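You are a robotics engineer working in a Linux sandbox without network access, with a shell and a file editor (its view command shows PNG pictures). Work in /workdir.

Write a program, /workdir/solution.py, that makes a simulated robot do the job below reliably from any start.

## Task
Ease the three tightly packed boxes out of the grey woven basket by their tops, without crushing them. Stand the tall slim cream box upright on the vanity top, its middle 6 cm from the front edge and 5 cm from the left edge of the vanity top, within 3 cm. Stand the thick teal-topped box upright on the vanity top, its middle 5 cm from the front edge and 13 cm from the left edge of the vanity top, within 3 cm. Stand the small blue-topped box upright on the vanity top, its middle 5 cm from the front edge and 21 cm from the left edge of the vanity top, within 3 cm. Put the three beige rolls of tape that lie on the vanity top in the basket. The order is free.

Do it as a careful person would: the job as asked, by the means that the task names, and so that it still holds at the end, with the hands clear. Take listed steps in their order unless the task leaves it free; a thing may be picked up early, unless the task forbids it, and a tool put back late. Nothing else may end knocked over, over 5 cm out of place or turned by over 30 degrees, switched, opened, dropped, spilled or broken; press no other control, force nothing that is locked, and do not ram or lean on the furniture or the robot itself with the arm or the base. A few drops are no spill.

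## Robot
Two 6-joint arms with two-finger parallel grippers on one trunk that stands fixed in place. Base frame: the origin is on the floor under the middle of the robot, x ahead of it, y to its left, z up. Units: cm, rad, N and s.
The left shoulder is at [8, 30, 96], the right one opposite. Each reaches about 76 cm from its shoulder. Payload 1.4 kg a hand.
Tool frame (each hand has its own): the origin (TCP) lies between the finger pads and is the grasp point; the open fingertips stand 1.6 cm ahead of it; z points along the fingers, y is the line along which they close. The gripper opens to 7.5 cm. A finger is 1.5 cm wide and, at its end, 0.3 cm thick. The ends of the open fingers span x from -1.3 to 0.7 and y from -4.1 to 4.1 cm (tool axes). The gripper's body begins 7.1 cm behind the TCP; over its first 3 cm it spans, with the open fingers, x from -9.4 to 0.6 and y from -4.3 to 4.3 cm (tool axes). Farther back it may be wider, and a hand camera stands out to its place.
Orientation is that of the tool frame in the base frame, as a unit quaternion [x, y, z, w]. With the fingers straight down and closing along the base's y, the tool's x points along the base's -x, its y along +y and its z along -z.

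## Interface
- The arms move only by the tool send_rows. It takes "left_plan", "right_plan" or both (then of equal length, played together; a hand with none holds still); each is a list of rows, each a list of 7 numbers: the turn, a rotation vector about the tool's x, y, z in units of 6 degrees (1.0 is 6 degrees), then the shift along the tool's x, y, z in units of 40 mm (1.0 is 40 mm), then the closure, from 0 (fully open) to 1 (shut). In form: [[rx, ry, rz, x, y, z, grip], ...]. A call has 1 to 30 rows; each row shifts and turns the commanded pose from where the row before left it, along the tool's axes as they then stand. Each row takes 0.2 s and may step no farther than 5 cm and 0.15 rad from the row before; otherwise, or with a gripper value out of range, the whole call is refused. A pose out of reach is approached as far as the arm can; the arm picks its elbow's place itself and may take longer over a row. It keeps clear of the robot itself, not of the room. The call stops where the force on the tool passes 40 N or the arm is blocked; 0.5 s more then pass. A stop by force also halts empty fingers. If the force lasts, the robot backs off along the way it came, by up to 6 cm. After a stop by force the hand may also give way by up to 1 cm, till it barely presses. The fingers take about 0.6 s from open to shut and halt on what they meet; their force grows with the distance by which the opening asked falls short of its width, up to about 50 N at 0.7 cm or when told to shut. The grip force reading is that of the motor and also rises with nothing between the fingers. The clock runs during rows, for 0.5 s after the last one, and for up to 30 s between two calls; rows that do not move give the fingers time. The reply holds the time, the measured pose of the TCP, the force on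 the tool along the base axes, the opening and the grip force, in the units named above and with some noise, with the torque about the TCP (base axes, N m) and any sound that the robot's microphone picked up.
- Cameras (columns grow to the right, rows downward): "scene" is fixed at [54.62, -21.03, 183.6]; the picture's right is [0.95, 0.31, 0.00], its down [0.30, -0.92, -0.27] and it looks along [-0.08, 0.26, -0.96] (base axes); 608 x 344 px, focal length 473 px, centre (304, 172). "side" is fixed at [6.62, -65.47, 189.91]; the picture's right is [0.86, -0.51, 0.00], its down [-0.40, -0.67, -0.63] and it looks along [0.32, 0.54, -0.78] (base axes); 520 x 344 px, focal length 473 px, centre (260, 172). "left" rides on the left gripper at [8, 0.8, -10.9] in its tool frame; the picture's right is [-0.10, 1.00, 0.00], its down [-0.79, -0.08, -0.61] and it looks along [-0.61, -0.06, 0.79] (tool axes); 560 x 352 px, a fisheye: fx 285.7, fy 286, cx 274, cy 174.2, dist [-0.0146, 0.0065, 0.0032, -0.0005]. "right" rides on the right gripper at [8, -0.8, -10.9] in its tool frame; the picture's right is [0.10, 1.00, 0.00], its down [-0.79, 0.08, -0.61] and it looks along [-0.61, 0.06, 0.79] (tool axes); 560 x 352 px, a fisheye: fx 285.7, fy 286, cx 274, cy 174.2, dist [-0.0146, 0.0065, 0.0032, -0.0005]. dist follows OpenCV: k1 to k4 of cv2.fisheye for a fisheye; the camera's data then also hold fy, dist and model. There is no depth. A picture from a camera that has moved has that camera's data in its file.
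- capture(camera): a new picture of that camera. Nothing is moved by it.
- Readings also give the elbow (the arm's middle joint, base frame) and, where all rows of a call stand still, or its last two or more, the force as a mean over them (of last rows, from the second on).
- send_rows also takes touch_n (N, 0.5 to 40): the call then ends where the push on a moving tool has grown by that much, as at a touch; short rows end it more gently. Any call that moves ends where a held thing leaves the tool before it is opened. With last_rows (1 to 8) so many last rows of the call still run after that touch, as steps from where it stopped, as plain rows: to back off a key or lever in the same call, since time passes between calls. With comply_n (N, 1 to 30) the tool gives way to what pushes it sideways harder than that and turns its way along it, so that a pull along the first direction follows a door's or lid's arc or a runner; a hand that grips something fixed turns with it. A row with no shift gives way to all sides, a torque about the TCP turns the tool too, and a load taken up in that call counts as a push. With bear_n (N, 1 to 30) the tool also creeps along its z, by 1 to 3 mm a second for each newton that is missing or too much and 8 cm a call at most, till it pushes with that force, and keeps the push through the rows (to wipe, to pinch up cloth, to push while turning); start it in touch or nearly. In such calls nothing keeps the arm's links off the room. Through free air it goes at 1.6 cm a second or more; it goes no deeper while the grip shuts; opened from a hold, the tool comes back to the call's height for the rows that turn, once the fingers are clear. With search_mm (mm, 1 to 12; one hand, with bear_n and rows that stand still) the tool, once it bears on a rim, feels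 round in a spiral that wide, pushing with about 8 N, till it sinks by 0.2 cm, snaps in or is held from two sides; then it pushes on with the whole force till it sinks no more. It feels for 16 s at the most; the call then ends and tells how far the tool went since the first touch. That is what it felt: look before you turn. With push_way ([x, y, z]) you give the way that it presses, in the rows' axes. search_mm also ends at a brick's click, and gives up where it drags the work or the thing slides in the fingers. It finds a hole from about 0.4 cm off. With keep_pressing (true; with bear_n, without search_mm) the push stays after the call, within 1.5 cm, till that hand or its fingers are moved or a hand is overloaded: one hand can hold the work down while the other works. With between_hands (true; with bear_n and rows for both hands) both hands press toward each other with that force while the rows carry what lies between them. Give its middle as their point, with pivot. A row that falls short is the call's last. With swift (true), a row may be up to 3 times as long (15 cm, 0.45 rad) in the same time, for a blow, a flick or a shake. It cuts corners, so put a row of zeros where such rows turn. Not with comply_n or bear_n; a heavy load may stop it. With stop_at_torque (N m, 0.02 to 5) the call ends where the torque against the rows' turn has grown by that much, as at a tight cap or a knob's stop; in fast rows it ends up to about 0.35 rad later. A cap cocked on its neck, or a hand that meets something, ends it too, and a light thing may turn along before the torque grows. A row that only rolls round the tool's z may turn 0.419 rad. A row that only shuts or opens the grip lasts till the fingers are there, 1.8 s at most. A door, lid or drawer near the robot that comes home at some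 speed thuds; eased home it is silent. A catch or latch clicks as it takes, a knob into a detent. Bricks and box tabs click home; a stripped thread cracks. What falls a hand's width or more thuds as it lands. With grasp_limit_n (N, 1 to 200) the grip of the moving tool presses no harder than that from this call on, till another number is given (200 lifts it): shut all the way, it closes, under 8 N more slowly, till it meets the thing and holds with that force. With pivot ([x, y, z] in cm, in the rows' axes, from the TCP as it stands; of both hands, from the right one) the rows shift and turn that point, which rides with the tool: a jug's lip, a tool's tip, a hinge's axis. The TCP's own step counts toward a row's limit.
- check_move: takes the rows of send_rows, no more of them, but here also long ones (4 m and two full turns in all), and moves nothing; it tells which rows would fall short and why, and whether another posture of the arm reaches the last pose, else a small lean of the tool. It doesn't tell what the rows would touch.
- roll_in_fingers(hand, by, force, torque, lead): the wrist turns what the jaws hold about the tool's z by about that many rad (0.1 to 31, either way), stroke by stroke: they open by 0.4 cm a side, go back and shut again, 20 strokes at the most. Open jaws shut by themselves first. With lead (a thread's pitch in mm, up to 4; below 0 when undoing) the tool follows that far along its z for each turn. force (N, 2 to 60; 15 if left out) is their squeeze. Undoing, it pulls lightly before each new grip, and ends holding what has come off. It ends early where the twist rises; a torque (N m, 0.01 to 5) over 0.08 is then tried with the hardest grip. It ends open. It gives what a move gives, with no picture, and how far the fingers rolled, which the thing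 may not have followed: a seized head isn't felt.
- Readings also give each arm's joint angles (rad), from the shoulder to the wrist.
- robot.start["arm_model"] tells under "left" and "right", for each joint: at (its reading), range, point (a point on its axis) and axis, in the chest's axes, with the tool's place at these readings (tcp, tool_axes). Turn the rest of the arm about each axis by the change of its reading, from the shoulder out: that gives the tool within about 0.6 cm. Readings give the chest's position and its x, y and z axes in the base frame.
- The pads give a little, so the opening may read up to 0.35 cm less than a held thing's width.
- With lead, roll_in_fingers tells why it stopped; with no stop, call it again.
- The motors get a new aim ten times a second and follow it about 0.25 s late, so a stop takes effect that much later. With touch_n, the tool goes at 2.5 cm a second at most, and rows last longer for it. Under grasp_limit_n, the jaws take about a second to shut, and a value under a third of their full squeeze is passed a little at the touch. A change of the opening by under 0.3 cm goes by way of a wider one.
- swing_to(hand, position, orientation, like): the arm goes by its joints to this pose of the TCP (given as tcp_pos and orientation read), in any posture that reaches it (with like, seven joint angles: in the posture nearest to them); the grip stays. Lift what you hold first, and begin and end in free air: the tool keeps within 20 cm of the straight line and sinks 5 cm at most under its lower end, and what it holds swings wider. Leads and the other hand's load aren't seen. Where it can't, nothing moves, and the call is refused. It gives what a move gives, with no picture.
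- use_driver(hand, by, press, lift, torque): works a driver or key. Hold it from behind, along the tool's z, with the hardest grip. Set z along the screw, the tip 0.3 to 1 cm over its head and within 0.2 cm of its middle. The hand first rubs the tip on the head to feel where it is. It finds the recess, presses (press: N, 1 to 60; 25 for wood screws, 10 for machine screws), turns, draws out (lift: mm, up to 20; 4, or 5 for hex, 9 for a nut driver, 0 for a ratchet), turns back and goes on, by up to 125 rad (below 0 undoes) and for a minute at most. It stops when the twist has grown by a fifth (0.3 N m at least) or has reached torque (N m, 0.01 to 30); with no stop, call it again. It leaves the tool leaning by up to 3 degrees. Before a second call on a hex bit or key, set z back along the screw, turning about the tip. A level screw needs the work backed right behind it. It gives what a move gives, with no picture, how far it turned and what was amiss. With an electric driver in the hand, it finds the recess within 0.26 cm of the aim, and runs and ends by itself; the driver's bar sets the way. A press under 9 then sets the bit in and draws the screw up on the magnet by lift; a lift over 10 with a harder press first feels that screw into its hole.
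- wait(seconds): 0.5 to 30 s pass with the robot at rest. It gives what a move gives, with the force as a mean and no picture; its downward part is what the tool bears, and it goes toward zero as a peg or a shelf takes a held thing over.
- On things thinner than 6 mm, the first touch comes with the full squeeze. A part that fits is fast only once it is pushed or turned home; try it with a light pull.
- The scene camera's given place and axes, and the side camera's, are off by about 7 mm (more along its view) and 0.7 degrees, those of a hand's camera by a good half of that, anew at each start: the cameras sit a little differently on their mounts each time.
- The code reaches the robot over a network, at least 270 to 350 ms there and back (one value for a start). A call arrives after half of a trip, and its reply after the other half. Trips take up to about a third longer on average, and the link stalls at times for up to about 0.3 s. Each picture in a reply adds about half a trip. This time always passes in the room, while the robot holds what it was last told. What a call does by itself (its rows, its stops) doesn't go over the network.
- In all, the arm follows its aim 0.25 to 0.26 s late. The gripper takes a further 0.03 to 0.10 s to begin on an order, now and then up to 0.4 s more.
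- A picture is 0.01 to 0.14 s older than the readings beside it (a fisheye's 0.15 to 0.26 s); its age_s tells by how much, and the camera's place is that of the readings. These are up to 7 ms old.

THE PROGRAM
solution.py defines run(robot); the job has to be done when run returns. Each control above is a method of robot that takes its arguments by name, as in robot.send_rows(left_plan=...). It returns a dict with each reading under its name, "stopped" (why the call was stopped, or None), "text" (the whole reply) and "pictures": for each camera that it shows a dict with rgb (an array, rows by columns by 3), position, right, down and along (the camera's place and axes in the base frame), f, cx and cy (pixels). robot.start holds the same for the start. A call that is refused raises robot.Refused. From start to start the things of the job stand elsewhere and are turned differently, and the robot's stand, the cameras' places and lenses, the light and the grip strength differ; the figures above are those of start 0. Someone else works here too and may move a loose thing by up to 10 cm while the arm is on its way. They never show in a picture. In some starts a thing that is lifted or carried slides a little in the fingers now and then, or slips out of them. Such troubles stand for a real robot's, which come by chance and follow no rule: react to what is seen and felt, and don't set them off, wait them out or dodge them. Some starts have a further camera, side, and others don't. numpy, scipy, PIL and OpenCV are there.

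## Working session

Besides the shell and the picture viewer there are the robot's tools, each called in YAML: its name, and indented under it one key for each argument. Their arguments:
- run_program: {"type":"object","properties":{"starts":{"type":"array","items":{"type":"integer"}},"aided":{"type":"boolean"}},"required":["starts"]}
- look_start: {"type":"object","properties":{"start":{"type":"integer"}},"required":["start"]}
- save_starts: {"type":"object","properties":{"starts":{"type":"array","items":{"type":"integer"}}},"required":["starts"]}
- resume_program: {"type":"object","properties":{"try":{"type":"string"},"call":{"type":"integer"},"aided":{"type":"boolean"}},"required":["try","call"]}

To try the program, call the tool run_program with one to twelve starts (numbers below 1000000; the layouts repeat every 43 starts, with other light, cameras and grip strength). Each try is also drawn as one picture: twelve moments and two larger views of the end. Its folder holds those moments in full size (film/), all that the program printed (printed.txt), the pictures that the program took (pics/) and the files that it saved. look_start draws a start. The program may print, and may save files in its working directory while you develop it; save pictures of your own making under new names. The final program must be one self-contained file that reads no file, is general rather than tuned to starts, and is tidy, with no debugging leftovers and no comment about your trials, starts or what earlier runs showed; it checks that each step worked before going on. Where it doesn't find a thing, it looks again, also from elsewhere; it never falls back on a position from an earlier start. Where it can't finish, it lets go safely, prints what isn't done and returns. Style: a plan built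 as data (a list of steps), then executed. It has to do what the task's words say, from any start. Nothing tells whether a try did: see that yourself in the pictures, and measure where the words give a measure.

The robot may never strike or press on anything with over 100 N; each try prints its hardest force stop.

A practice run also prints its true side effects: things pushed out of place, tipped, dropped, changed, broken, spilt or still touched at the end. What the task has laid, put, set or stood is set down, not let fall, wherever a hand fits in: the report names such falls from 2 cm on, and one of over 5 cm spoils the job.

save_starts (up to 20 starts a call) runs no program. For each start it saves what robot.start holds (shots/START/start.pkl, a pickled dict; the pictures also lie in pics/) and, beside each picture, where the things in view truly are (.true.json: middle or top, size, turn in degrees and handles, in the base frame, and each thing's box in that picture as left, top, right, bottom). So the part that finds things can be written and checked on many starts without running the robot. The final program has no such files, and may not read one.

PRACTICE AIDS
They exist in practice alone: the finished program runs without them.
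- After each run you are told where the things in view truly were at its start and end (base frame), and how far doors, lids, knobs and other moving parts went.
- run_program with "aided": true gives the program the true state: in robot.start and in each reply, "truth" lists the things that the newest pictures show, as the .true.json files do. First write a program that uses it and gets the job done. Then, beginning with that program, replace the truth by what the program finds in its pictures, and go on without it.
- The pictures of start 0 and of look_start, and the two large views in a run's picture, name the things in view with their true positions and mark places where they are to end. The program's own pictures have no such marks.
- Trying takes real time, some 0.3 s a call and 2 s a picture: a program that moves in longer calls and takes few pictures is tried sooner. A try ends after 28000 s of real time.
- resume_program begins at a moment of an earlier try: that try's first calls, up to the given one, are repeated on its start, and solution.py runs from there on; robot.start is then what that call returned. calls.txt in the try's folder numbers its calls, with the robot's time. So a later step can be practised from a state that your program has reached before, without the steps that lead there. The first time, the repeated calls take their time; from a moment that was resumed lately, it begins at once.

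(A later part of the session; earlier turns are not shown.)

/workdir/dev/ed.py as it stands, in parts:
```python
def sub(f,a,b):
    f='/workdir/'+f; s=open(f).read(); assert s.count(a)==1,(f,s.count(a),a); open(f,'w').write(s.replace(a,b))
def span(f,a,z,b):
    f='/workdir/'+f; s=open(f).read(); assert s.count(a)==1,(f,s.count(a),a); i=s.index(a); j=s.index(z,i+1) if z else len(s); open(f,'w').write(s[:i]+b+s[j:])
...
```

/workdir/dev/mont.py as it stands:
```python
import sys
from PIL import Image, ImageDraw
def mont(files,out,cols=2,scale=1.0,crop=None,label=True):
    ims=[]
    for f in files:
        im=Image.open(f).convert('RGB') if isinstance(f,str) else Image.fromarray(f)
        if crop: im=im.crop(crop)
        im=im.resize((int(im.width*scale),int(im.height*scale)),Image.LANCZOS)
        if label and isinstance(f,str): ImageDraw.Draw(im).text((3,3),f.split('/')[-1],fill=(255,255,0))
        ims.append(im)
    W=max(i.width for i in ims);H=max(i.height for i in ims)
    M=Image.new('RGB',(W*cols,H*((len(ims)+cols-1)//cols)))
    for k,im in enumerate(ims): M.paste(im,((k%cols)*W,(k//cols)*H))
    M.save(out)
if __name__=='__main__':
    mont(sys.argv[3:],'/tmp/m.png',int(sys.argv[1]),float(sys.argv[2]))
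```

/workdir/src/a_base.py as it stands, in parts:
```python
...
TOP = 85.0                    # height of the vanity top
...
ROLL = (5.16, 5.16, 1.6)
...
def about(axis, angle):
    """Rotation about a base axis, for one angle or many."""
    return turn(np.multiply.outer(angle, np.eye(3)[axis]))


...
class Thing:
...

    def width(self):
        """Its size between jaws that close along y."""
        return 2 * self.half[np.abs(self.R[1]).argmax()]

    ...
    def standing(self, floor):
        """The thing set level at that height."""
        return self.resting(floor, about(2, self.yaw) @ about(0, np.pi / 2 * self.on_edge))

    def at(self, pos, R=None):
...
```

```bash
cd /workdir; cat src/b_hand.py; cat src/z_dev.py
```

```text
# ---------------------------------------------------------------- moving a hand

PLAY = np.radians([0.21, 0.76, 0.47, 0.36, 0.36, 0.27])   # how far friction holds each joint back


class Hand:
    """Moves one hand along true poses, making up for friction and for the readings' error."""

    def __init__(self, robot, side):
        self.robot, self.side = robot, side
        self.error = np.zeros(6)   # true pose less read pose: shift and turn
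        self.sightings = []        # poses at which the camera has told the error, and that error
        self.mount = None          # the camera's true pose in the tool frame
        self.sag = np.zeros(6)     # what the joints trail by, whichever way they go
        self.empty_sag = self.sag  # the same before it took up its load
        self.closure = 0.0
        self.held = None           # the thing in the fingers, in the tool frame
        self.read(robot.start)
        self.command = self.reading
        self.eye = (robot.start["pictures"][side]["position"] - self.reading[0]) @ self.reading[1]   # as it is read

    def read(self, reply):
        self.reading = (np.array(reply[self.side + "_tcp_pos"], float),
                        Rotation.from_quat(reply[self.side + "_orientation"]).as_matrix())
        self.gap = reply[self.side + "_finger_gap"]
        self.elbow = np.array(reply[self.side + "_elbow"], float)

    @property
    def pose(self):
        return self.reading[0] + self.error[:3], turn(self.error[3:]) @ self.reading[1]

    def in_tool_frame(self, thing):
        p, R = self.pose
        return thing.at((thing.pos - p) @ R, R.T @ thing.R)

    @property
    def load(self):
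        """The held thing, in the room."""
        p, R = self.pose
        return self.held.at(p + R @ self.held.pos, R @ self.held.R)

    def usual_error(self, pose):
        """The error to expect at a pose, from that seen at like poses."""
        if not self.sightings:
            return self.error
        weights = [(1 + (apart(pose, seen) / 6) ** 2) ** -2 for seen, _ in self.sightings]
        return np.average([error for _, error in self.sightings], 0, weights)

    def joints(self, p, R):
        return inverse(self.side, p - self.error[:3], turn(-self.error[3:]) @ R)

    def reaches(self, p, R, spare=0.0):
        q, stretch = self.joints(p, R)
        room = 0.03 + 0.08 * spare
        return (stretch < STRETCH - spare) & (q > LIMITS[:, 0] + room).all(1) & (q < LIMITS[:, 1] - room).all(1)

    def send(self, rows, **options):
        for i in range(0, len(rows), 30):
            try:
                reply = self.robot.send_rows(**{self.side + "_plan": rows[i:i + 30]}, **options)
            except self.robot.Refused as refusal:
                raise Trouble(f"a move was refused: {refusal}")
            self.read(reply)
            if reply["stopped"]:
                self.command = self.reading
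                raise Trouble(f"a move was stopped: {reply['stopped']}")

    def move(self, *poses, speed=2.0, free=True):
        """Go through the poses at speed cm a row; with free, nothing may be in the way. Gives what is left of it."""
        start, before = self.pose, self.error
        if self.sightings and min(apart(poses[-1], start), apart(poses[-1], self.sightings[-1][0])) > 8:
            self.error = self.usual_error(poses[-1])
        p, R = join([stack([start]), through([start, *poses], speed, 0.03 * min(speed + 0.6, 3))])
        errors = np.linspace(before, self.error, len(p))
        q, stretch = inverse(self.side, p - errors[:, :3], turn(-errors[:, 3:]) @ R)
        if stretch[1:].max() > STRETCH + 1.0 or np.abs(q[1:] - q[1:].clip(*LIMITS.T)).max() > 0.02:
            self.error = before
            raise Trouble("the way leads out of reach")
        way = np.clip(np.diff(q, axis=0) / np.radians(0.06), -1, 1)
        commands = [self.command, *zip(*forward(self.side, q[1:] + PLAY * way + self.sag))]
        commands = [self.command, *zip(*through(commands, 4.5, 0.14))]
        self.command = commands[-1]
        self.send([[*map(float, turn_vector(a[1].T @ b[1]) / np.radians(6)),
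                    *map(float, a[1].T @ (b[0] - a[0]) / 4), self.closure] for a, b in zip(commands, commands[1:])])
        left = poses[-1][0] - self.pose[0]
        if free and np.linalg.norm(left / [1.3, 1.3, 3.0]) > 1:
            self.move(shifted(self.pose, -left / np.linalg.norm(left)), free=False)
            raise Trouble("the hand was held back")
        if free:
            short = q[-1] - self.joints(*stack([self.pose]))[0][0]
            self.sag = np.clip(self.sag + 0.3 * short, -0.03, 0.03)
        return left

    def settle(self, pose, within):
        """Go to the pose and correct what is left. Gives False, and stops pushing, if something holds the hand up."""
        sag, lefts = self.sag, []
        for _ in range(4):
            p, R = self.pose
            if np.linalg.norm((pose[0] - p) / within) < 1 and np.linalg.norm(turn_vector(pose[1] @ R.T)) < 0.015:
                break
            lefts.append(self.move(pose, speed=1.0))
            if len(lefts) >= 3 and np.ptp(lefts[-3:], axis=0).max() < 0.08:
                self.sag = sag
                self.move(self.pose, free=False)
                return False
        return True

    def still_picture(self):
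        """A picture of the hand's camera, once the arm has come to rest."""
        for _ in range(4):
            picture, (p, R) = self.robot.capture(camera=self.side)["pictures"][self.side], self.reading
            if np.linalg.norm(p + R @ self.eye - picture["position"]) < 0.4:
                break
            self.read(self.robot.wait(seconds=0.5))
        return picture

    def open_to(self, gap, rows=1):
        closure = float(np.clip(1 - gap / OPEN, 0, 1))
        steps = np.linspace(1 - self.gap / OPEN, closure, rows + 1)[1:].clip(0, 1)
        self.closure = closure
        self.send([[0.0] * 6 + [float(c)] for c in (*steps, closure)])

    def let_go(self, wider, rows):
        width, self.held = self.held.width(), None
        self.open_to(width + wider, rows)

    def shut(self, force):
        self.closure = 1.0
        self.send([[0.0] * 6 + [1.0]] * 4, grasp_limit_n=force)


# ---------------------------------------------------------------- planning

MARGIN = {"box": 0.7, "packed": 0.3, "basket": 0.3, "roll": 0.3, "wall": 0.5, "basin": 0.2, "top": 0.1}
DIP = 2.0   # how far a travelling hand may sink under its way


def loaded_balls(hand, gap, held):
    skin = np.zeros((0, 3)) if held is None else held.place(held.skin())
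    return np.r_[hand_balls(hand.side, gap), np.c_[skin, np.zeros(len(skin))]]


def room(hand, world, p, R, gap, held=None, low=False):
    """For each pose, the least distance of the hand and its load from anything, beyond the margin.

    With low, the fingertips are meant to come close to the vanity top.
    """
    balls = loaded_balls(hand, gap, held)
    least = np.empty(len(p))
    for i in range(0, len(p), 64):
        points = p[i:i + 64, None] + balls[:, :3] @ R[i:i + 64].transpose(0, 2, 1)
        least[i:i + 64] = np.min([((d - balls[:, 3]).min(1) - MARGIN[kind]) * (6 if low and kind == "top" else 1)
                                  for kind, d in world.distances(points)], 0)
    return least


def headroom(hand, world, p, R, gap, held):
    """For each pose, how far below it the hand and its load can get when they come straight down."""
    balls = loaded_balls(hand, gap, held)
    balls = balls[balls[:, 0] > -4.5]
    cell, corner = 0.15, np.array([world.front - 25, world.left - 60])
    floor = np.dstack([np.moveaxis(np.indices((450, 450)), 0, -1) * cell + corner, np.zeros((450, 450))])
    sink = np.full(len(p), np.inf)
    for radius in np.unique(balls[:, 3]):
        heights = np.where(floor[..., 0] > world.front - 1 - radius, TOP + 1.0, 0.0)
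        heights[floor[..., 1] > world.left - 2 - radius] = 200
        for thing in world.known.values():
            margin = MARGIN[thing.kind] + 0.25
            over = thing.distance(floor + thing.pos[2] * UP) < margin + radius
            heights[over] = np.maximum(heights[over], thing.top + margin)
        points = p[:, None] + balls[balls[:, 3] == radius, :3] @ R.transpose(0, 2, 1)
        i, j = np.moveaxis(np.rint((points[..., :2] - corner) / cell).astype(int).clip(0, 449), -1, 0)
        sink = np.minimum(sink, (points[..., 2] - radius - heights[i, j]).min(1))
    return sink


def route(hand, world, goal):
    """The shortest of a set of ways to the goal that keeps well clear of everything, most of all of what is below."""
    start, gap, held = hand.pose, hand.gap, hand.held
    ends = room(hand, world, *stack([start, goal]), gap, held)
    slack = np.clip(STRETCH - hand.joints(*stack([start, goal]))[1].max() - 0.1, -0.6, 0.0)

    def merit(a, b):
        """Zero for a straight leg with all the room that is wanted, less for a tighter one."""
        p, R = between(a, b, 1.1, 0.1)
        if not hand.reaches(p, R, slack).all():
            return -np.inf
        far = np.linalg.norm(p[:, None] - [start[0], goal[0]], axis=2)
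        wanted = (ends + 0.15 * far).min(1).clip(None, 1.5)
        free = room(hand, world, p, R, gap, held)
        if (free < np.minimum(wanted, 0) - 0.2).any():
            return -np.inf
        dipped = p - np.clip(0.7 * far.min(1, keepdims=True) - 0.5, 0, DIP) * UP
        return min(0.0, (np.minimum(free, room(hand, world, dipped, R, gap, held)) - wanted).min())

    asides = [np.array([-back, 0.0, up]) for back in (0, 2, 4.5, 9, 15) for up in (0, 2, 4.5, 9, 15)]
    outs, ins = ([(merit(end, shifted(end, aside)), shifted(end, aside)) for aside in asides] for end in (start, goal))
    ways = [(min(first, last), [start, a, b, goal]) for (first, a), (last, b) in itertools.product(outs, ins)]
    ways.sort(key=lambda entry: sum(np.linalg.norm(b[0] - a[0]) for a, b in zip(entry[1], entry[1][1:])))
    best, way = -np.inf, None
    for bound, poses in ways:
        if bound > best + 0.15 and (found := min(bound, merit(*poses[1:3]))) > best + 0.15:
            best, way = found, poses
    if way is None:
        raise Trouble("there is no free way")
    return [b for a, b in zip(way, way[1:]) if apart(a, b) > 1e-6] or [goal]


def grasp_pose(thing, heading, tilt, ahead, height):
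    """The pose whose fingertip corner lies that far ahead of the thing's middle, at that height."""
    R = aim(heading, tilt)
    tip = thing.pos + about(2, np.radians(heading)) @ [ahead, 0, 0]
    return np.array([tip[0], tip[1], height]) - R @ TIP, R


def carried(pose, thing, target):
    """Where the hand must go from this pose to bring the thing it holds to the target's pose."""
    spin = target.R @ thing.R.T
    return target.pos + spin @ (pose[0] - thing.pos), spin @ pose[1]


def backed(pose, distance, slope):
    """The pose drawn back toward the wrist, on a line that climbs at slope degrees."""
    level = pose[1][:, 2] - pose[1][:, 0]
    level = level * [1, 1, 0] / np.hypot(level[0], level[1])
    return shifted(pose, distance * (UP * np.sin(np.radians(slope)) - level * np.cos(np.radians(slope))))

# ======== development logging ========
import pickle, copy, time, traceback
NAMES={'scent refill box':'cream','cotton buds box':'teal','gauze box':'blue','woven basket':'basket'}
def dev_things(truth):
    out=[];k=0
    for x in truth:
        n=NAMES.get(x['name'])
        if n=='basket': out.append(Thing(n,'basket',BASKET,x['centre'],np.radians(x['yaw']+90)))
        elif n: out.append(Thing(n,'box',BOXES[n],x['centre'],np.radians(x['yaw'])))
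        elif 'tape roll' in x['name']: k+=1; out.append(Thing(f'roll {k}','roll',ROLL,x['centre']))
    return out
LOG=[]; LAST={}; OUT=[]
def say(*a): OUT.append(' '.join(str(x) for x in a))
def fmt(v,n=1): return '['+' '.join(f'{x:.{n}f}' for x in v)+']'
class Spy:
    def __init__(s,r): s.r=r; s.t=0; s.truth=r.start.get('truth'); s.job=None; s.note(r.start)
    def __getattr__(s,n): return getattr(s.r,n)
    def note(s,d):
        s.t=d.get('time_s',s.t)
        s.q=None
        if 'heard' in d.get('text',''): say('   HEARD',s.t,d['text'][d['text'].index('heard'):][:60].split('\n')[0])
        if d.get('truth') and d.get('pictures'):
            s.truth=d['truth']
            for x in d['truth']:
                n=NAMES.get(x['name'])
                if 'tape roll' in x['name']:
                    rs=[k for k in LAST if k.startswith('r')]; c=np.array(x['centre'])
                    near=[k for k in rs if np.linalg.norm(LAST[k][0]-c)<0.3]
                    if not near: LAST[f'r{len(LAST)}']=(c,0,0); s.t and say('      ~roll',x['centre'],x['tilt'])
                elif n:
                    now=(np.array(x['centre']),x['yaw'],x['tilt'])
                    if n in LAST and (np.linalg.norm(LAST[n][0]-now[0])>.25 or abs(LAST[n][1]-now[1])>2 or abs(LAST[n][2]-now[2])>1): say('      ~'+n,x['centre'],x['yaw'],x['tilt']); LAST[n]=now
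                    LAST.setdefault(n,now)
    def send_rows(s,**k):
        d=s.r.send_rows(**k); s.note(d)
        if d['stopped']: say('   STOP',s.t,d['stopped'][:120])
        return d
    def capture(s,camera):
        d=s.r.capture(camera=camera); s.note(d); j=s.job; h=j.hand
        LOG.append(dict(cam=camera,cams=dict(j.cameras),q=s.q,pic=d['pictures'][camera],truth=d.get('truth'),t=s.t,step=getattr(j,'dev_step',None),
            hand=copy.deepcopy(dict(side=h.side,error=h.error,sightings=h.sightings,mount=h.mount,reading=h.reading,gap=h.gap,elbow=h.elbow,held=h.held and h.held.__dict__)),
            world=j.world and (j.world.front,j.world.left,copy.deepcopy([t.__dict__ for t in j.world.things.values()]))))
        return d
def wrap(cls,name,post=None,pre=None):
    f=getattr(cls,name)
    def g(self,*a,**k):
        pre and pre(self,*a,**k); t=time.process_time()
        try: r=f(self,*a,**k)
        except Trouble as e: say('   TROUBLE in',name,e); raise
        post and post(self,r,time.process_time()-t,*a,**k); return r
    setattr(cls,name,g)
def _init(j,r,t,robot): robot.job=j
wrap(Job,'__init__',_init)
def wrapf(name,post):
    f=globals()[name]
    def g(*a,**k):
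        t=time.process_time()
        try: r=f(*a,**k)
        except Trouble as e: say('   TROUBLE in',name,e); raise
        post(r,time.process_time()-t,*a,**k); return r
    globals()[name]=g
JOB=[]
def off(th):
    j=JOB[0]; c=[x for x in dev_things(j.robot.truth or []) if x.kind==th.kind and (x.kind=='roll' or x.name==th.name)]
    return min((th.pos-x.pos for x in c),key=np.linalg.norm)-getattr(j,'dev_shift',0) if c else None
def _reg(r,t,h,view,things,*a,**k):
    j=JOB[0]; s=''
    for th in things:
        if th.name in r:
            e=off(th); s+=f' {th.name[0]+th.name[-1]}:{r[th.name]:.2f}'+(fmt(e[:2]) if e is not None and np.abs(e[:2]).max()>.45 else '')
    say(f'  look#{len(LOG)-1} t{j.robot.t:.0f} at',fmt(h.pose[0]),'err',fmt(h.error[:3]),fmt(np.degrees(h.error[3:])),s)
wrapf('register',_reg)
def _load(r,t,h,view,*a):
    e=off(h.load); tilt=np.degrees(np.arctan2(h.load.R[0,2],h.load.R[2,2]))
    say(f'    load depth {h.load.top-(h.pose[0]+h.pose[1]@TIP)[2]:.1f} tilt {tilt:.0f}','' if e is None else 'off'+fmt(e),f'{t:.1f}s')
wrapf('register_load',_load)
def _surv(j,r,t):
    tr=j.robot.start.get('truth')
    if tr:
        j.robot.truth=tr; j.dev_shift=off(j.world['basket']); v=[x for x in tr if 'vanity' in x['name']][0]['top']
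        say('  survey shift',fmt(j.dev_shift),'F,L off',fmt(np.array([j.world.front-v[0]+14,j.world.left-v[1]-11.5])-j.dev_shift[:2]),list(j.cameras),list(j.world.lost),f'{t:.0f}s')
wrap(Job,'survey',_surv,lambda j:JOB.append(j))
def _step(n):
    def f(j,*a,**k): j.dev_step=(n,*a[:1]); say('==',n,*a[:1],f't{j.robot.t:.0f}')
    return f
for _n in ('stand_box','stow_roll','recover','overview','put_down','use'): wrap(Job,_n,pre=_step(_n))
wrapf('plan_box',lambda r,t,*a:say('  plan_box',r,f'{t:.1f}s'))
wrapf('plan_roll',lambda r,t,h,w,roll,tr:say('  plan_roll',h.side,roll.name,fmt(roll.pos),round(float(r[0]),2),r[1]))
wrapf('plan_drop',lambda r,t,h,w,hd,e:say('  plan_drop',h.side,fmt(r[0][0]-w['basket'].pos*[1,1,0]),'az %.0f tilt %.0f'%(np.degrees(np.arctan2(r[0][1][1,2],r[0][1][0,2])),np.degrees(np.arccos(-r[0][1][2,2])))))
wrapf('is_gone',lambda r,t,views,th,o:r and say('    GONE',th.name,f'#{len(LOG)-1}',len(views)))
wrapf('seek',lambda r,t,views,g,*a:(r[0]>.3 or g[0].kind!='roll') and say('    seek',g[0].name,f'{r[0]:.2f}',fmt(r[1][0].pos),f'{np.degrees(r[1][0].yaw):.0f}'))
for _n in ('seek_basket','seek_vanity'): wrapf(_n,lambda r,t,*a,n=_n:say('   ',n,f"{r[0]:.2f}"))
wrapf('find_mount',lambda r,t,v,side:say('    find_mount',side,fmt(r[0],2)))
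wrapf('route',lambda r,t,h,w,g:t>1.5 and say('    route slow',f'{t:.1f}s',len(r)))
for _n in ('bring_in_line',): wrapf(_n,lambda r,t,*a,n=_n:say('   ',n,f"{r:.2f}"))
wrap(Job,'take',lambda j,r,t,*a,**k:say('  take',a[0],'gap',j.hand.gap))
def _refine(r,t,view,parts,*a):
    if view.fisheye is not None: return
    s=''; r=r[1]; things=[p[0] for p in parts]
    for th in things:
        if th.name in r:
            e=off(th); s+=f' {th.name[0]+th.name[-1]}:{r[th.name]:.2f}'+(fmt(e[:2]) if e is not None and np.abs(e[:2]).max()>.45 else '')
    say(f'  look#{len(LOG)-1} fixed',s)
wrapf('align',_refine)
MOVES=[]
def _pre(h,*a,**k): h.dev_q0=inverse(h.side,*stack([h.reading]))[0][0]
def _move(h,r,t,*a,**k):
    MOVES.append(dict(side=h.side,q0=h.dev_q0,goal=h.joints(*stack([a[-1]]))[0][0],cmd=inverse(h.side,*stack([h.command]))[0][0],end=inverse(h.side,*stack([h.reading]))[0][0],held=h.held and h.held.name,k=k,left=r,n=len(a),sag=h.sag))
    if np.linalg.norm(r)>1.2 or DEV_ALL: say('    move',fmt(a[-1][0]),'left',fmt(r,2),'gap',h.gap,k)
DEV_ALL=False
wrap(Hand,'move',_move,_pre)
EMULATE=[]
def _emu(j,name,*a,**k):
    for e in list(EMULATE):
        if name.startswith(e[0]):
            EMULATE.remove(e); say('   EMULATE',e)
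            grp=[t for t in j.world if (t.name==name if e[1]=='self' else j.world.in_basket(t) if e[1]=='basket' else t.name==e[1])]
            j.world=j.world.including(*[t.at(t.pos+[*e[2],0]) for t in grp]); break
wrap(Job,'close_in',pre=_emu)
wrapf('beige_in_basket',lambda r,t,v,w:say('    beige',round(r,1)))
_run=run
def run(robot):
    spy=Spy(robot)
    try: _run(spy)
    except Exception: say(traceback.format_exc()); print(traceback.format_exc()[-900:])
    finally:
        say('end t',spy.t); pickle.dump(MOVES,open('moves.pkl','wb')); pickle.dump(LOG,open('log.pkl','wb')); open('log.txt','w').write('\n'.join(OUT)+'\n')
RESUME=None
if RESUME:
    def _resume(j):
        Lg=pickle.load(open(f'/workdir/runs/{RESUME[0]}/log.pkl','rb')); k=RESUME[1]; JOB.append(j)
        def mk(d):
            t=Thing.__new__(Thing); t.__dict__.update(copy.deepcopy(d)); return t
        for e in Lg[:k+1]:
            h=j.hands[e['hand']['side']]; h.error,h.sightings,h.mount=(e['hand'][n] for n in ('error','sightings','mount')); j.hand=h
        for h in j.hands.values(): h.closure=float(np.clip(1-h.gap/OPEN,0,1))
        j.cameras=e['cams']; th=[mk(d) for d in e['world'][2]]; w=World(vanity_at(*e['world'][:2]),th)
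        gone=[n for n in ROLLS if n not in w.things]; b=w['basket']
        j.stowed={n:model(n).at(b.pos) for n in gone[:RESUME[2]]}
        j.world=w.losing(*[model(n).at(b.pos) for n in gone[RESUME[2]:]]); j.overview()
    Job.survey=_resume
```

```bash
cd /workdir; cat src/c_see.py
```

```text
# ---------------------------------------------------------------- pictures

def sample(image, uv):
    """The image's values at many pixel positions; zero outside it."""
    flat = np.nan_to_num(uv.reshape(-1, 2), nan=-99).clip(-99, 9999).astype(np.float32)
    padded = np.concatenate([flat, np.zeros((1024 - len(flat) % 1024, 2), np.float32)]).reshape(-1, 1024, 2)
    values = cv2.remap(image, padded, None, cv2.INTER_LINEAR, borderMode=cv2.BORDER_CONSTANT)
    return values.reshape(-1, *image.shape[2:])[:len(flat)].reshape(*uv.shape[:-1], *image.shape[2:])


class View:
    """One picture with its lens, its camera's pose and its colour edges."""

    def __init__(self, picture):
        self.rgb = np.asarray(picture["rgb"])
        self.pose = (np.array(picture["position"], float),
                     nearest_rotation([picture["right"], picture["down"], picture["along"]]))
        self.focal = np.array([picture["f"], picture.get("fy", picture["f"])])
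        self.centre = np.array([picture["cx"], picture["cy"]])
        self.fisheye = picture.get("dist") if picture.get("model") == "fisheye" else None
        self.free = np.ones(self.rgb.shape[:2], np.float32)   # zero where the hand is in the way
        image = cv2.GaussianBlur(np.sqrt(self.rgb.astype(np.float32) / 255 + 0.02), (0, 0), 0.9)
        image = np.dstack([image.mean(2), 1.5 * np.diff(image, axis=2)])
        self.gx = cv2.Sobel(image, cv2.CV_32F, 1, 0, scale=1 / 8)
        self.gy = cv2.Sobel(image, cv2.CV_32F, 0, 1, scale=1 / 8)
        xx, yy, xy = (self.gx ** 2).sum(2), (self.gy ** 2).sum(2), (self.gx * self.gy).sum(2)
        self.grain = max(float(np.sqrt(np.percentile(xx + yy, 35))), 0.0012)
        lie = np.dstack([xx - yy, 2 * xy]) / (xx + yy + (4 * self.grain) ** 2)[..., None]
        self.lie = cv2.GaussianBlur(lie, (0, 0), 0.8)         # which way the edges run, and how clearly
        red, green, blue = cv2.split(np.log(cv2.GaussianBlur(self.rgb.astype(np.float32), (0, 0), 0.6) + 3))
        tint = np.dstack([green, red - green, blue - green])
        self.tint = tint - np.median(tint[::4, ::4], (0, 1))
        self.likenesses = {}

    def pixels(self, points, pose=None):
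        eye, R = pose or self.pose
        v = (points - eye) @ R
        if self.fisheye is None:
            return self.centre + self.focal * v[..., :2] / v[..., 2:]
        r = np.hypot(v[..., 0], v[..., 1]) + 1e-9
        angle = np.arctan2(r, v[..., 2])
        bent = angle * np.polyval([*self.fisheye[::-1], 1], angle ** 2)
        return self.centre + self.focal * v[..., :2] * (bent / r)[..., None]

    def edges(self, points, directions, pose=None):
        """Where edge points show, and the edge's normal in the picture at each."""
        uv = self.pixels(points, pose)
        d = self.pixels(points + 0.02 * directions, pose) - uv
        d /= np.linalg.norm(d, axis=-1, keepdims=True) + 1e-12
        return uv, np.stack([d[..., 1], -d[..., 0]], -1)

    def match(self, uv, normal):
        """From -1 to 1: how well the picture has edges with these normals at these places."""
        lie = sample(self.lie, uv)
        nx, ny = normal[..., 0], normal[..., 1]
        return (lie[..., 0] * (nx ** 2 - ny ** 2) + lie[..., 1] * 2 * nx * ny) * sample(self.free, uv)

    def nearest_edges(self, uv, normal, reach):
        """How far along its normal each point is from a fitting edge, and how clear that edge is."""
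        steps = np.arange(-reach - 1, reach + 1.01, 0.5)
        along = np.c_[-normal[:, 1], normal[:, 0]]
        where = (uv[:, None, None] + steps[:, None, None] * normal[:, None, None]
                 + np.array([-1.5, 0, 1.5])[:, None] * along[:, None, None])
        gx, gy = sample(self.gx, where).mean(2), sample(self.gy, where).mean(2)
        across, lengthwise = (np.linalg.norm(gx * way[:, None, :1] + gy * way[:, None, 1:], axis=2)
                              for way in (normal, along))
        before, here, after = across[:, :-2], across[:, 1:-1], across[:, 2:]
        clear = np.maximum(here - 1.5 * lengthwise[:, 1:-1] - self.grain, 0)
        clear = clear / (clear + 5 * self.grain) * ((here > before) & (here >= after))
        best = np.argmax(clear * np.exp(-(steps[1:-1] / reach) ** 2), 1)
        before, here, after, clear = (a[np.arange(len(uv)), best] for a in (before, here, after, clear))
        peak = np.clip(0.25 * (before - after) / np.minimum(before - 2 * here + after, -1e-9), -0.25, 0.25)
        return steps[1:-1][best] + peak, clear

    def fit(self, edges_of, x, doubt, reaches, blur=2.0):
        """Adjust the numbers x, zero but for their doubt, till edges_of(x) lie on the picture's edges."""
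        doubt, unit = np.array(doubt, float), np.eye(len(x))
        for reach in reaches:
            uv, normal = edges_of(x)
            offset, clear = self.nearest_edges(uv, normal, reach)
            slope = np.stack([((edges_of(x + 0.01 * doubt * e)[0] - uv) * normal).sum(1) * 100 for e in unit], 1)
            step = np.zeros(len(x))
            for _ in range(5):
                weight = clear / (1 + ((offset - slope @ step) / (0.3 * reach)) ** 2) / blur ** 2
                firmness = slope.T @ (slope * weight[:, None]) + unit
                step = np.linalg.solve(firmness, slope.T @ (weight * offset) - x / doubt)
            x = x + step * doubt
        return x, doubt * np.sqrt(np.diag(np.linalg.inv(firmness)))

    def visible(self, thing, others, spacing=4.0):
        """The thing's edges that this picture can show, in the thing's frame, and their share of its outline."""
        eye = self.pose[0]
        points, directions = outline(thing, eye, spacing * np.linalg.norm(thing.pos - eye) / self.focal[0])
        shown = self.shows(thing.place(points), [t for t in others if t.name != thing.name])
        points, directions = points[shown], directions[shown]
        cells = np.rint(self.pixels(thing.place(points)) / (0.6 * spacing))
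        distinct = np.sort(np.unique(cells, axis=0, return_index=True)[1])
        return points[distinct], directions[distinct], shown.sum() / max(len(shown), 1)

    def shows(self, points, things):
        eye, R = self.pose
        shown = ((points - eye) @ R[:, 2] > 1) & (sample(self.free, self.pixels(points)) > 0.99)
        for thing in things:
            shown &= ~hides(thing, eye, points)
        return shown


def seen_half(thing):
    """Half the size that shows; the basket's size counts the bumps of its weave."""
    return thing.half - ([0.2, 0.07, 0.02] if thing.kind == "basket" else 0)


def hides(thing, eye, points):
    """Which points the thing hides from the eye."""
    half = seen_half(thing) - 0.03
    if thing.kind == "vanity" and eye[2] < TOP + 0.8:
        half = half + 0.35 * UP
    slabs = [(-half, half)]
    if thing.kind == "basket":
        slabs = [(-half, np.where(e, BASKET_WALL - half, half)) for e in np.eye(3)]
        slabs += [(np.where(e, half - BASKET_WALL, -half), half) for e in np.eye(3)[:2]]
    origin, rays = thing.local(eye), (points - eye) @ thing.R + 1e-9
    end = 1 - 0.15 / np.linalg.norm(rays, axis=1)
    hidden = np.zeros(len(points), bool)
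    for low, high in slabs:
        a, b = (low - origin) / rays, (high - origin) / rays
        near, far = np.minimum(a, b).max(1), np.maximum(a, b).min(1)
        if thing.kind == "roll":
            a, b = (rays[:, :2] ** 2).sum(1), rays[:, :2] @ origin[:2]
            root = np.sqrt(np.maximum(b * b - a * (origin[:2] @ origin[:2] - half[0] ** 2), 0))
            near, far = np.maximum(near, (-b - root) / a), np.minimum(far, (-b + root) / a)
        hidden |= (near < far) & (near < end) & (far > 0)
    return hidden


def outline(thing, eye, step):
    """Points and directions of the edges that the thing itself does not hide, in its own frame."""
    half, parts = seen_half(thing), []
    if thing.kind == "roll":
        origin = thing.local(eye)
        face = half[2] if origin[2] > 0 else -half[2]
        for radius, z in ((half[0], face), (ROLL_HOLE, face), (half[0], -face)):
            a = np.linspace(0, 2 * np.pi, max(12, int(6.3 * radius / step)), endpoint=False)
            ring = np.c_[np.cos(a), np.sin(a), np.zeros(len(a))]
            parts.append((radius * ring + z * UP, np.cross(UP, ring)))
        spread = np.arccos(min(1.0, half[0] / (np.hypot(origin[0], origin[1]) + 1e-9)))
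        for a in np.arctan2(origin[1], origin[0]) + np.array([-spread, spread]):
            rim = half[0] * np.array([np.cos(a), np.sin(a)])
            parts.append(segment([*rim, 0.2 - half[2]], [*rim, half[2] - 0.2], step))
    else:
        for axis, u, v in itertools.product(range(3), (-1, 1), (-1, 1)):
            middle, reach = np.roll([0, u, v], axis) * half, np.eye(3)[axis] * (half - 0.15)
            parts.append(segment(middle - reach, middle + reach, step))
    points, directions = join(parts)
    shown = ~hides(thing, eye, thing.place(points))
    return points[shown], directions[shown]


def lattice(*axes):
    """All combinations of values from -reach to reach, for pairs of reach and step."""
    ranges = [np.arange(-round(reach / step), round(reach / step) + 1) * step for reach, step in axes]
    return np.stack(np.meshgrid(*ranges, indexing="ij"), -1).reshape(-1, len(axes))


def level_lattice(reach, step):
    """Shifts along the vanity top."""
    return lattice((reach, step), (reach, step), (0, 1))


# ---------------------------------------------------------------- the hand's camera

MOUNT = (np.array([8.0, 0.8, -10.91]),
         nearest_rotation([[-0.0982, 0.9952, 0.0], [-0.787, -0.0777, -0.6122], [-0.6092, -0.06, 0.7908]]))
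# The left hand's open fingers as that camera has them, in the tool frame: inner and outer edge of each, and a slide.
FINGER_EDGES = [np.array(line) for line in (
    [[-4.07, 3.75, -3.23], [-2.8, 3.75, -1.04], [-1.73, 3.75, 0.7], [-0.74, 3.75, 1.8], [-0.18, 3.75, 1.86]],
    [[0.73, 3.91, 1.01], [0.74, 4.35, -1.41], [0.65, 5.94, -5.0], [0.53, 6.05, -6.95]],
    [[-4.65, -3.75, -4.44], [-2.93, -3.75, -1.9], [-1.58, -3.75, 0.07], [-0.41, -3.75, 1.36], [0.47, -3.75, 1.39]],
    [[0.74, -4.0, 0.97], [0.81, -4.37, -1.47], [0.89, -5.99, -5.58], [0.82, -6.05, -6.19]],
    [[0.66, 2.48, -6.4], [0.67, 0.44, -6.4]])]


def nudged(pose, change):
    return pose[0] + change[:3], turn(change[3:]) @ pose[1]


def find_mount(view, side):
    """The camera's true pose on the hand, from how it shows the open fingers."""
    usual = mirrored(MOUNT[0], side), mirrored(MOUNT[1].T, side).T * [SIGN[side], 1, 1]
    lines = [mirrored(line, side) for line in FINGER_EDGES]
    points, directions = join([segment(a, b, 0.2) for line in lines for a, b in zip(line, line[1:])])
    shifts = lattice((1.3, 0.1), (1.0, 0.1), (1.4, 0.2))
    normal = view.edges(points[::2], directions[::2], usual)[1]
    scores = view.match(view.pixels(points[::2] - shifts[:, None], usual), normal).mean(1)
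    change, _ = view.fit(lambda x: view.edges(points, directions, nudged(usual, x)),
                         np.r_[shifts[scores.argmax()], 0, 0, 0], [0.4] * 3 + [0.005] * 3, (4, 3, 2, 2), blur=1.0)
    return nudged(usual, change)


def mask_hand(view, hand):
    """Leave out of the view the hand itself and the lens's dark corners."""
    inward = np.array([0, (OPEN - hand.gap) / 2, 0])
    shapes = [np.r_[[[-5.5, 3.75, -5.6]], *FINGER_EDGES[:2], [[-4, 6.05, -7.6], [-7, 4, -9]]] - inward,
              np.r_[[[-5.5, -3.75, -5.6]], *FINGER_EDGES[2:4],
                    [[0.8, -6.05, -7], [-4, -6.05, -7.6], [-7, -4, -9]]] + inward,
              np.array([[0.66, 6, -6.4], [0.66, 0.1, -6.4], [-5, 0.1, -7.5], [-5, 6, -7.5]]) - inward,
              np.array([[-1.4, 4.4, -9.5], [-1.4, 4.4, -7.1], [-1.4, -4.4, -7.1], [-1.4, -4.4, -9.5],
                        [-6, -4.4, -12], [-6, 4.4, -12]])]
    rows, columns = np.indices(view.free.shape)
    hidden = (np.hypot(columns - view.centre[0], rows - view.centre[1]) > 300).astype(np.uint8)
    for shape in shapes:
        rim = np.concatenate([np.linspace(a, b, 6) for a, b in zip(shape, np.roll(shape, -1, 0))])
        cv2.fillPoly(hidden, [np.round(view.pixels(mirrored(rim, hand.side), hand.mount)).astype(np.int32)], 1)
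    hidden[[0, -1]] = hidden[:, [0, -1]] = 1
    view.free = 1 - cv2.dilate(hidden, np.ones((9, 9), np.uint8)).astype(np.float32)


def camera_pose(hand, change=np.zeros(6)):
    p, R = nudged(hand.pose, change)
    return p + R @ hand.mount[0], R @ hand.mount[1]


def correct(hand, change):
    hand.error = np.r_[hand.error[:3] + change[:3], turn_vector(turn(change[3:]) @ turn(hand.error[3:]))]


def in_room(parts):
    """The edges of things, each given in its own frame, together in the room's frame."""
    return join([(thing.place(points), directions @ thing.R.T) for thing, points, directions in parts])


def room_edges(view, things):
    """All visible edges of these things, in the room's frame."""
    return in_room([(thing, *view.visible(thing, things)[:2]) for thing in things])


def first_bearing(hand, view, things):
    """Find the hand's error roughly, while nothing is known of it."""
    points, directions = (part[::2] for part in room_edges(view, things))
    eye, R = view.pose
    best = (-1.0, None)
    for depth, spin in lattice((1.5, 1.5), (0.09, 0.03)):
        spins = turn(lattice((0.15, 0.007), (0.15, 0.007)) @ R[:, :2].T) @ turn(spin * R[:, 2])
        place = eye + depth * R[:, 2]
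        normal = view.edges(points, directions, (place, turn(spin * R[:, 2]) @ R))[1]
        scores = view.match(view.pixels((points - place) @ spins + eye), normal).mean(1)
        if scores.max() > best[0]:
            best = (scores.max(), place, spins[scores.argmax()])
    _, place, spin = best
    p = hand.pose[0]
    correct(hand, np.r_[place - p - spin @ (eye - p), turn_vector(spin)])
    view.pose = camera_pose(hand)


def edges_in_view(view, things, blockers=()):
    """Each thing that the view should show, with its visible edges."""
    parts = [(thing, *view.visible(thing, [*things, *blockers])[:2]) for thing in things]
    return [part for part in parts if len(part[1]) >= 12]


def align(view, parts, pose_of, change, doubt, target=None):
    """Fit the camera's pose, pose_of(change), and the things' poses to the picture.

    Gives the change, or None if nothing fits, and for each thing how well its edges were found.
    """
    def edges_of(x):
        moved = [(thing.at(thing.pos + [dx, dy, 0], about(2, dyaw) @ thing.R), points, directions)
                 for (thing, points, directions), (dx, dy, dyaw) in zip(parts, x[6:].reshape(-1, 3))]
        return view.edges(*in_room(moved), pose_of(x[:6]))

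    x, doubts = [change], [np.repeat(doubt, 3)]
    shifts = level_lattice(1.5, 0.1)
    far = np.linalg.norm(shifts, axis=1)
    for thing, points, directions in parts:
        shift, spread = np.zeros(3), thing.doubt
        if len(points) >= 30 and (thing.name == target or thing.doubt > 0.45):
            normal = view.edges(thing.place(points), directions @ thing.R.T, pose_of(change))[1]
            uv = view.pixels(thing.place(points) + shifts[:, None], pose_of(change))
            scores = view.match(uv, normal).mean(1) - 0.05 * far
            if scores.max() > max(0.3, scores[far < 0.15].max() + 0.05):
                shift, spread = shifts[scores.argmax()], max(spread, 1.5 * far[scores.argmax()])
        x.append(shift)
        doubts.append([spread, spread, 1e-4 if thing.is_round else 0.1 * spread])
    reaches = (2.5, 2, 1.5, 1.5) if view.fisheye is None else (6, 4, 3, 2, 2)
    x, left = view.fit(edges_of, np.concatenate(x), np.concatenate(doubts), reaches)
    found = np.split(view.match(*edges_of(x)), np.cumsum([len(points) for _, points, _ in parts])[:-1])
    scores = {thing.name: part.sum() / (len(part) + 8) for (thing, _, _), part in zip(parts, found)}
    if np.concatenate(found).mean() < 0.3:
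        return None, dict.fromkeys(scores, 0.0)
    for (thing, _, _), (dx, dy, dyaw), spread in zip(parts, x[6:].reshape(-1, 3), left[6:].reshape(-1, 3)):
        if scores[thing.name] > 0.3:
            thing.pos, thing.R = thing.pos + [dx, dy, 0], about(2, dyaw) @ thing.R
            thing.doubt = max(0.15, spread[:2].max())
    return x[:6], scores


def rough_change(hand, view, parts, usual, spread):
    """The shift of the hand, and its turn about the line of sight, that best lay the things' edges on the picture."""
    points, directions = (column[::2] for column in in_room(parts))
    shifts = lattice((2.0, 0.1), (2.0, 0.1), (1.2, 0.4)) @ view.pose[1].T
    best = (-np.inf, None)
    for spin in (0.0, -0.04, 0.04) if spread > 0.5 else (0.0,):
        change = usual + np.r_[0, 0, 0, spin * view.pose[1][:, 2]]
        pose = camera_pose(hand, change)
        found = view.match(view.pixels(points - shifts[:, None], pose), view.edges(points, directions, pose)[1])
        cost = 0.02 * (((usual[:3] + shifts) / spread) ** 2).sum(1) + 0.4 * abs(spin)
        scores = found.sum(1) / (len(points) + 25) - cost
        best = max(best, (scores.max(), change + np.r_[shifts[scores.argmax()], 0, 0, 0]), key=lambda pair: pair[0])
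    return best[1]


def register(hand, view, things, blockers=(), target=None):
    """Match a picture of the hand's camera to the things; correct the hand's error and their poses."""
    blockers = [*blockers, hand.load] if hand.held else blockers
    parts = edges_in_view(view, things, blockers)
    if not parts:
        return {}
    last, hand.error = hand.error, hand.usual_error(hand.pose)
    spread = 0.3 + 0.03 * min([30, *(apart(hand.pose, seen) for seen, _ in hand.sightings)])
    change = rough_change(hand, view, parts, last - hand.error, spread)
    view.pose = camera_pose(hand, change)
    parts = edges_in_view(view, things, blockers) or parts
    change, scores = align(view, parts, lambda x: camera_pose(hand, x), change, (spread, spread / 30), target)
    if change is None:
        hand.error = last
    else:
        correct(hand, change)
        hand.sightings.append((hand.pose, hand.error))
    view.pose = camera_pose(hand)
    return scores


def slide_of(view, box, down):
    """How far a held box has slid down. Its near face is plain, so its top is at the lowest edge across that."""
    corner = box.half * [np.sign(box.local(view.pose[0])[0]), 0.55, 1]
    rim = box.place(np.linspace(corner, corner * [1, -1, 1], 7))
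    slides = np.arange((TIP - rim[3]) @ down + 1.0, -1.0, -0.05)
    uv = view.pixels(rim + slides[:, None, None] * down)
    strength = np.linalg.norm((sample(view.gy, uv) * sample(view.free, uv)[..., None]).mean(1), axis=1)
    edges = np.flatnonzero((strength[:-1] > 0.025) & (strength[:-1] >= strength[1:]))
    return slides[edges[0]] if len(edges) else 0.0


def register_load(hand, view, things):
    """Find how the held thing lies now: it can slide and swivel between the pads, and lean a little."""
    view, down = copy.copy(view), -hand.pose[1][2] * [1, 0, 1]
    view.pose, blockers = hand.mount, [hand.in_tool_frame(thing) for thing in things]
    held, axes = hand.held, np.array([down, np.cross(down, [0, 1, 0]), [0, 1, 0]])
    if held.kind == "box":
        held = held.at(held.pos + slide_of(view, held, down) * down)

    def moved(x):
        """The thing shifted down, ahead and aside, leant and swivelled."""
        spin = turn(x[3:] @ axes[1:])
        return held.at(spin @ held.pos + x[:3] @ axes, spin @ held.R)

    def search(guesses, shifts):
        best = (-np.inf, guesses[0])
        for x in guesses:
            thing, tries = moved(x), x + np.pad(shifts, ((0, 0), (0, 2)))
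            points, directions, _ = view.visible(thing, blockers, 6.0)
            if len(points) >= 15:
                normal = view.edges(thing.place(points), directions @ thing.R.T)[1]
                found = view.match(view.pixels(thing.place(points) + (shifts @ axes)[:, None]), normal)
                scores = found.sum(1) / (len(points) + 15) - np.abs(tries) @ [0.1, 0.08, 0.1, 0.5, 0.8]
                best = max(best, (scores.max(), tries[scores.argmax()]), key=lambda pair: pair[0])
        return best

    _, rough = search(lattice(*[(0, 1)] * 3, (0.05, 0.01), (0, 1)), lattice((0, 1), (0.4, 0.2), (0.25, 0.05)))
    swivels = rough * [0, 0, 1, 1, 0] + lattice(*[(0, 1)] * 4, (0.4, 0.05))
    score, rough = search(swivels, lattice((1.0, 0.08), (1.2, 0.2), (0, 1)))
    if score < 0.25:
        return
    points, directions, _ = view.visible(moved(rough), blockers)

    def edges_of(x):
        thing = moved(rough + x)
        return view.edges(thing.place(points), directions @ thing.R.T)

    x, _ = view.fit(edges_of, np.zeros(5), [0.3, 0.2, 0.1, 0.015, 0.01], (3, 2, 2))
    if view.match(*edges_of(x)).mean() > 0.28:
        hand.held = moved(rough + x)


# ---------------------------------------------------------------- the fixed cameras

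def mask_arm(view, hand):
    """Leave the forearm and the hand out of a fixed camera's view."""
    p, R = hand.pose
    balls = loaded_balls(hand, hand.gap, hand.held)
    forearm = np.linspace(p - R @ WRIST_TO_TCP, hand.elbow, 12)
    points, radii = np.r_[p + balls[:, :3] @ R.T, forearm], np.r_[balls[:, 3] + 1.2, np.full(12, 6.0)]
    sizes = radii * view.focal[0] / np.linalg.norm(points - view.pose[0], axis=1)
    for (u, v), size in zip(view.pixels(points).clip(-999, 9999), sizes):
        cv2.circle(view.free, (int(u), int(v)), int(size) + 1, 0.0, -1)


def bring_in_line(view, things):
    """Correct a fixed camera's pose so that it shows the things where they are taken to be. Gives the fit."""
    points, directions = room_edges(view, things)
    if len(points) < 40:
        return 0.0
    shifts = level_lattice(4, 0.2)
    scores = view.match(view.pixels(points - shifts[:, None]), view.edges(points, directions)[1]).mean(1)
    change, _ = view.fit(lambda x: view.edges(points, directions, nudged(view.pose, x)),
                         np.r_[shifts[scores.argmax()], 0, 0, 0], [1.5] * 3 + [0.01] * 3, (3, 2, 2, 1.5), blur=1.0)
    view.pose = nudged(view.pose, change)
    return view.match(*view.edges(points, directions)).mean()


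def refine(view, things):
    """Correct the things' poses by a fixed camera's picture."""
    if parts := edges_in_view(view, things):
        align(view, parts, lambda x: nudged(view.pose, x), np.zeros(6), (0.05, 0.0005))
```

```bash
cd /workdir; cat /tmp/t75.py; echo ------; cat /tmp/t76.py; echo -----; cat dev/rp.py; cat dev/ed.py; cat lg lg2
```

```text
import sys; sys.path[:0]=['/workdir','/workdir/dev']
from rp import *
def views_at(Lg,k):
    h,w=state(Lg[k]); v=View(Lg[k]['pic']); mask_hand(v,h); v.pose=camera_pose(h); register(h,v,[*w],[w.vanity]); vs=[v]
    for e in Lg[k+1:k+3]:
        if e['cam'] in SIGN or (len(vs)==2 and e['cam']=='scene'): break
        f=View(e['pic']); f.pose=e['cams'][e['cam']]; mask_arm(f,h); vs.append(f)
    return h,w,vs
def table(vs,w,name,near):
    out=[]
    for g in [model(name),*fallen_rolls(name)]:
        t0=time.process_time(); spots=w.on_top(around(near,34)); spots[:,2]=g.pos[2]
        if g.is_askew and abs(g.R[2,2])>0.1: spots=spots[w.clearance(spots)<g.half[0]]
        sc,(t,)=seek(vs,[g],w,spots); out.append((sc,t,time.process_time()-t0))
    return out
def show(out): return ' '.join(f'{sc:.2f}' for sc,t,_ in out)+' best '+str(max(out,key=lambda o:o[0])[1].pos)+' %.0fs'%sum(o[2] for o in out)
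if __name__=='__main__':
    Lg=getlog('038_start1004')
    for k in (202,205,217):
        h,w,vs=views_at(Lg,k)
        for sel in (vs,vs[:2],vs[1:2]): print(k,len(sel),show(table(sel,w,'roll 2',w['basket'].pos)), 'own',[round(best_near(sel,[t],w,0.4,0.2,[0])[1],2) for t in w if t.kind=='roll'])
------
exec(open('/tmp/t75.py').read().split("if __name__")[0])
for r in sys.argv[1:]:
    Lg=getlog(r); n=0
    for k,e in enumerate(Lg[:-1]):
        if e['cam'] in SIGN and e['world'] and e['hand']['held'] is None and e['hand']['gap']>7.3 and Lg[k+1]['cam']=='scene' and e['hand']['reading'][0][2]>100 and k>20:
            h,w,vs=views_at(Lg,k); rolls=[t for t in w if t.kind=='roll']
            if not rolls or n>=2: continue
            n+=1
            print(r,k,len(vs),'none lost',show(table(vs,w,'roll 9',w['basket'].pos)))
            if len(vs)>2: print(r,k,2,'none lost',show(table(vs[:2],w,'roll 9',w['basket'].pos)))
            if n==1: print(r,k,2,'flat lost',show(table(vs[:2],w.without(rolls[0].name),'roll 9',w['basket'].pos)),rolls[0].pos)
-----
import sys,glob,os; sys.path[:0]=['/workdir','/workdir/dev']
from solution import *
import solution as S
from mont import mont
S.JOB.append(type('J',(),dict(robot=type('R',(),dict(truth=[],t=0))))())
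np.set_printoptions(precision=2,suppress=True,linewidth=170)
def rundir(r): return sorted(glob.glob(f'/workdir/runs/*{r}'))[-1]
def getlog(r): return pickle.load(open(rundir(r)+'/log.pkl','rb'))
def mk(d):
    t=Thing.__new__(Thing); t.__dict__.update(copy.deepcopy(d)); return t
def state(e,side='left'):
    h=Hand.__new__(Hand); h.side=e['cam'] if e['cam'] in SIGN else side; h.__dict__.update(copy.deepcopy(e['hand'])); h.held=h.held and mk(h.held)
    if isinstance(h.sightings,int): h.sightings=[]; h.__dict__.pop('usual_error',0)
    w=e['world'] and World(vanity_at(*e['world'][:2]),[mk(d) for d in e['world'][2]])
    return h,w
def overlay(v,things,sc=2,flip=True,extra=None):
    im=cv2.resize(v.rgb,None,fx=sc,fy=sc,interpolation=cv2.INTER_CUBIC); im=(255*(im/255.)**.75).astype(np.uint8)
    for t in things:
        P,T=v.visible(t,things)[:2]
        if len(P):
            uv,n=v.edges(t.place(P),T@t.R.T); m=v.match(uv,n)
            for (u,w),x in zip(uv,m): cv2.circle(im,(int((u+.5)*sc),int((w+.5)*sc)),1 if sc>1 else 0,(0,255,0) if x>.3 else (255,0,0),-1)
    return np.ascontiguousarray(im[::-1,::-1]) if flip else im
def after(Lg,k,sc=1.5):
    e=Lg[k]; h,w=state(e); v=View(e['pic'])
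    if e['cam'] not in SIGN:
        v.pose=e.get('cams',{}).get(e['cam']) or v.pose
        if hasattr(h,'elbow'): mask_arm(v,h)
        return overlay(v,[*w] if w else [],sc,False)
    mask_hand(v,h); h.held and register_load(h,v,w); v.pose=camera_pose(h); r=register(h,v,[*w],[w.vanity]); return overlay(v,list(w.things.values())+([h.load] if h.held else []),sc)
if __name__=='__main__':
    Lg=getlog(sys.argv[1]); ks=[int(a) for a in sys.argv[2:]]
    mont([after(Lg,k,1.5 if len(ks)<=4 else 1) for k in ks],'/tmp/m.png',2 if len(ks)<=4 else 3)
import json
def shot(s):
    d=pickle.load(open(f'/workdir/shots/{s}/start.pkl','rb'))
    t=json.load(open(f'/workdir/shots/{s}/pics/000_scene.true.json'))['things']
    v=[x for x in t if 'vanity' in x['name']][0]['top']
    return d,t,v[0]-14,v[1]+11.5
def truecam(v,things):
    P,T=room_edges(v,things); n=v.edges(P,T)[1]; g=np.c_[lattice((4,.2),(4,.2)),np.zeros(41*41)]
    x=np.r_[g[v.match(v.pixels(P-g[:,None]),n).mean(1).argmax()],0,0,0]
    x,_=v.fit(lambda x:v.edges(P,T,nudged(v.pose,x)),x,[1,1,1.5,.012,.012,.012],(3,2,2,1.5),1.0); v.pose=nudged(v.pose,x); return x
def sub(f,a,b):
    f='/workdir/'+f; s=open(f).read(); assert s.count(a)==1,(f,s.count(a),a); open(f,'w').write(s.replace(a,b))
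def span(f,a,z,b):
    f='/workdir/'+f; s=open(f).read(); assert s.count(a)==1,(f,s.count(a),a); i=s.index(a); j=s.index(z,i+1) if z else len(s); open(f,'w').write(s[:i]+b+s[j:])
A,B,C,D,E,Z=['src/'+x for x in 'a_base.py b_hand.py c_see.py d_find.py e_job.py z_dev.py'.split()]
#!/bin/sh
# brief log: only troubles and notable lines
for r in "$@"; do d=$(ls -d /workdir/runs/*$r | tail -1); echo "#### $d"; grep -v -E "^  look|plan_roll|plan_drop|^    load 0\.[4-9].*tilt -?[0-3] |^    (find_mount|first_bearing|bring_in_line|seek_)" $d/log.txt | cut -c1-150; done
#!/bin/sh
# very brief log: only troubles
for d in /workdir/runs/$1_start*; do echo "## $d $(grep survey $d/log.txt | cut -c3-70) $(tail -1 $d/log.txt)"; grep -E "TROUBLE|STOP|GONE|Traceback|Error|recover|^    seek [^r]" $d/log.txt | cut -c1-150 | head -${2:-14}; done
```

```bash
cd /workdir; cat > /tmp/e15.py <<'EOF'
import sys; sys.path.insert(0,'/workdir/dev')
from ed import *
span(A,'''    @property
    def on_edge(self):''','''    def width(self):''','''    @property
    def stance(self):
        """Its kind and, for a roll that does not lie flat on the vanity top, how it rests."""
        if self.kind != "roll" or self.top < TOP + 1.3 * ROLL[2]:
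            return self.kind
        return "roll on edge" if self.on_edge else "stacked roll" if self.is_round else "leaning roll"

    @property
    def on_edge(self):
        return self.kind == "roll" and abs(self.R[2, 2]) < 0.25

    @property
    def is_round(self):
        """Whether it is the same however it is turned on the spot."""
        return self.kind == "roll" and abs(self.R[2, 2]) > 0.99

''')
sub(A,'''about(0, np.pi / 2 * self.on_edge))''','''about(0, np.pi / 2 * on_edge))''')
sub(A,'''        """The thing set level at that height."""
''','''        """The thing set level at that height."""
        on_edge = self.kind == "roll" and abs(self.R[2, 2]) < 0.7
''')
EOF
grep -n "on_edge\|is_askew" src/*.py
```

```text
src/a_base.py:132:    def on_edge(self):
src/a_base.py:136:    def is_askew(self):
src/a_base.py:155:        return self.resting(floor, about(2, self.yaw) @ about(0, np.pi / 2 * self.on_edge))
src/d_find.py:47:    if thing.on_edge:
src/d_find.py:135:        if not lead.is_askew or all(other.distance(skin).min() > -0.5 for other in others):
src/e_job.py:16:    return grasp_pose(roll, heading, tilt, 0.2, TOP + (1.5 if roll.on_edge else 0.35))
src/e_job.py:79:    if roll.on_edge:
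src/e_job.py:257:            if score > FOUND["roll on edge" if thing.on_edge else thing.kind]:
```

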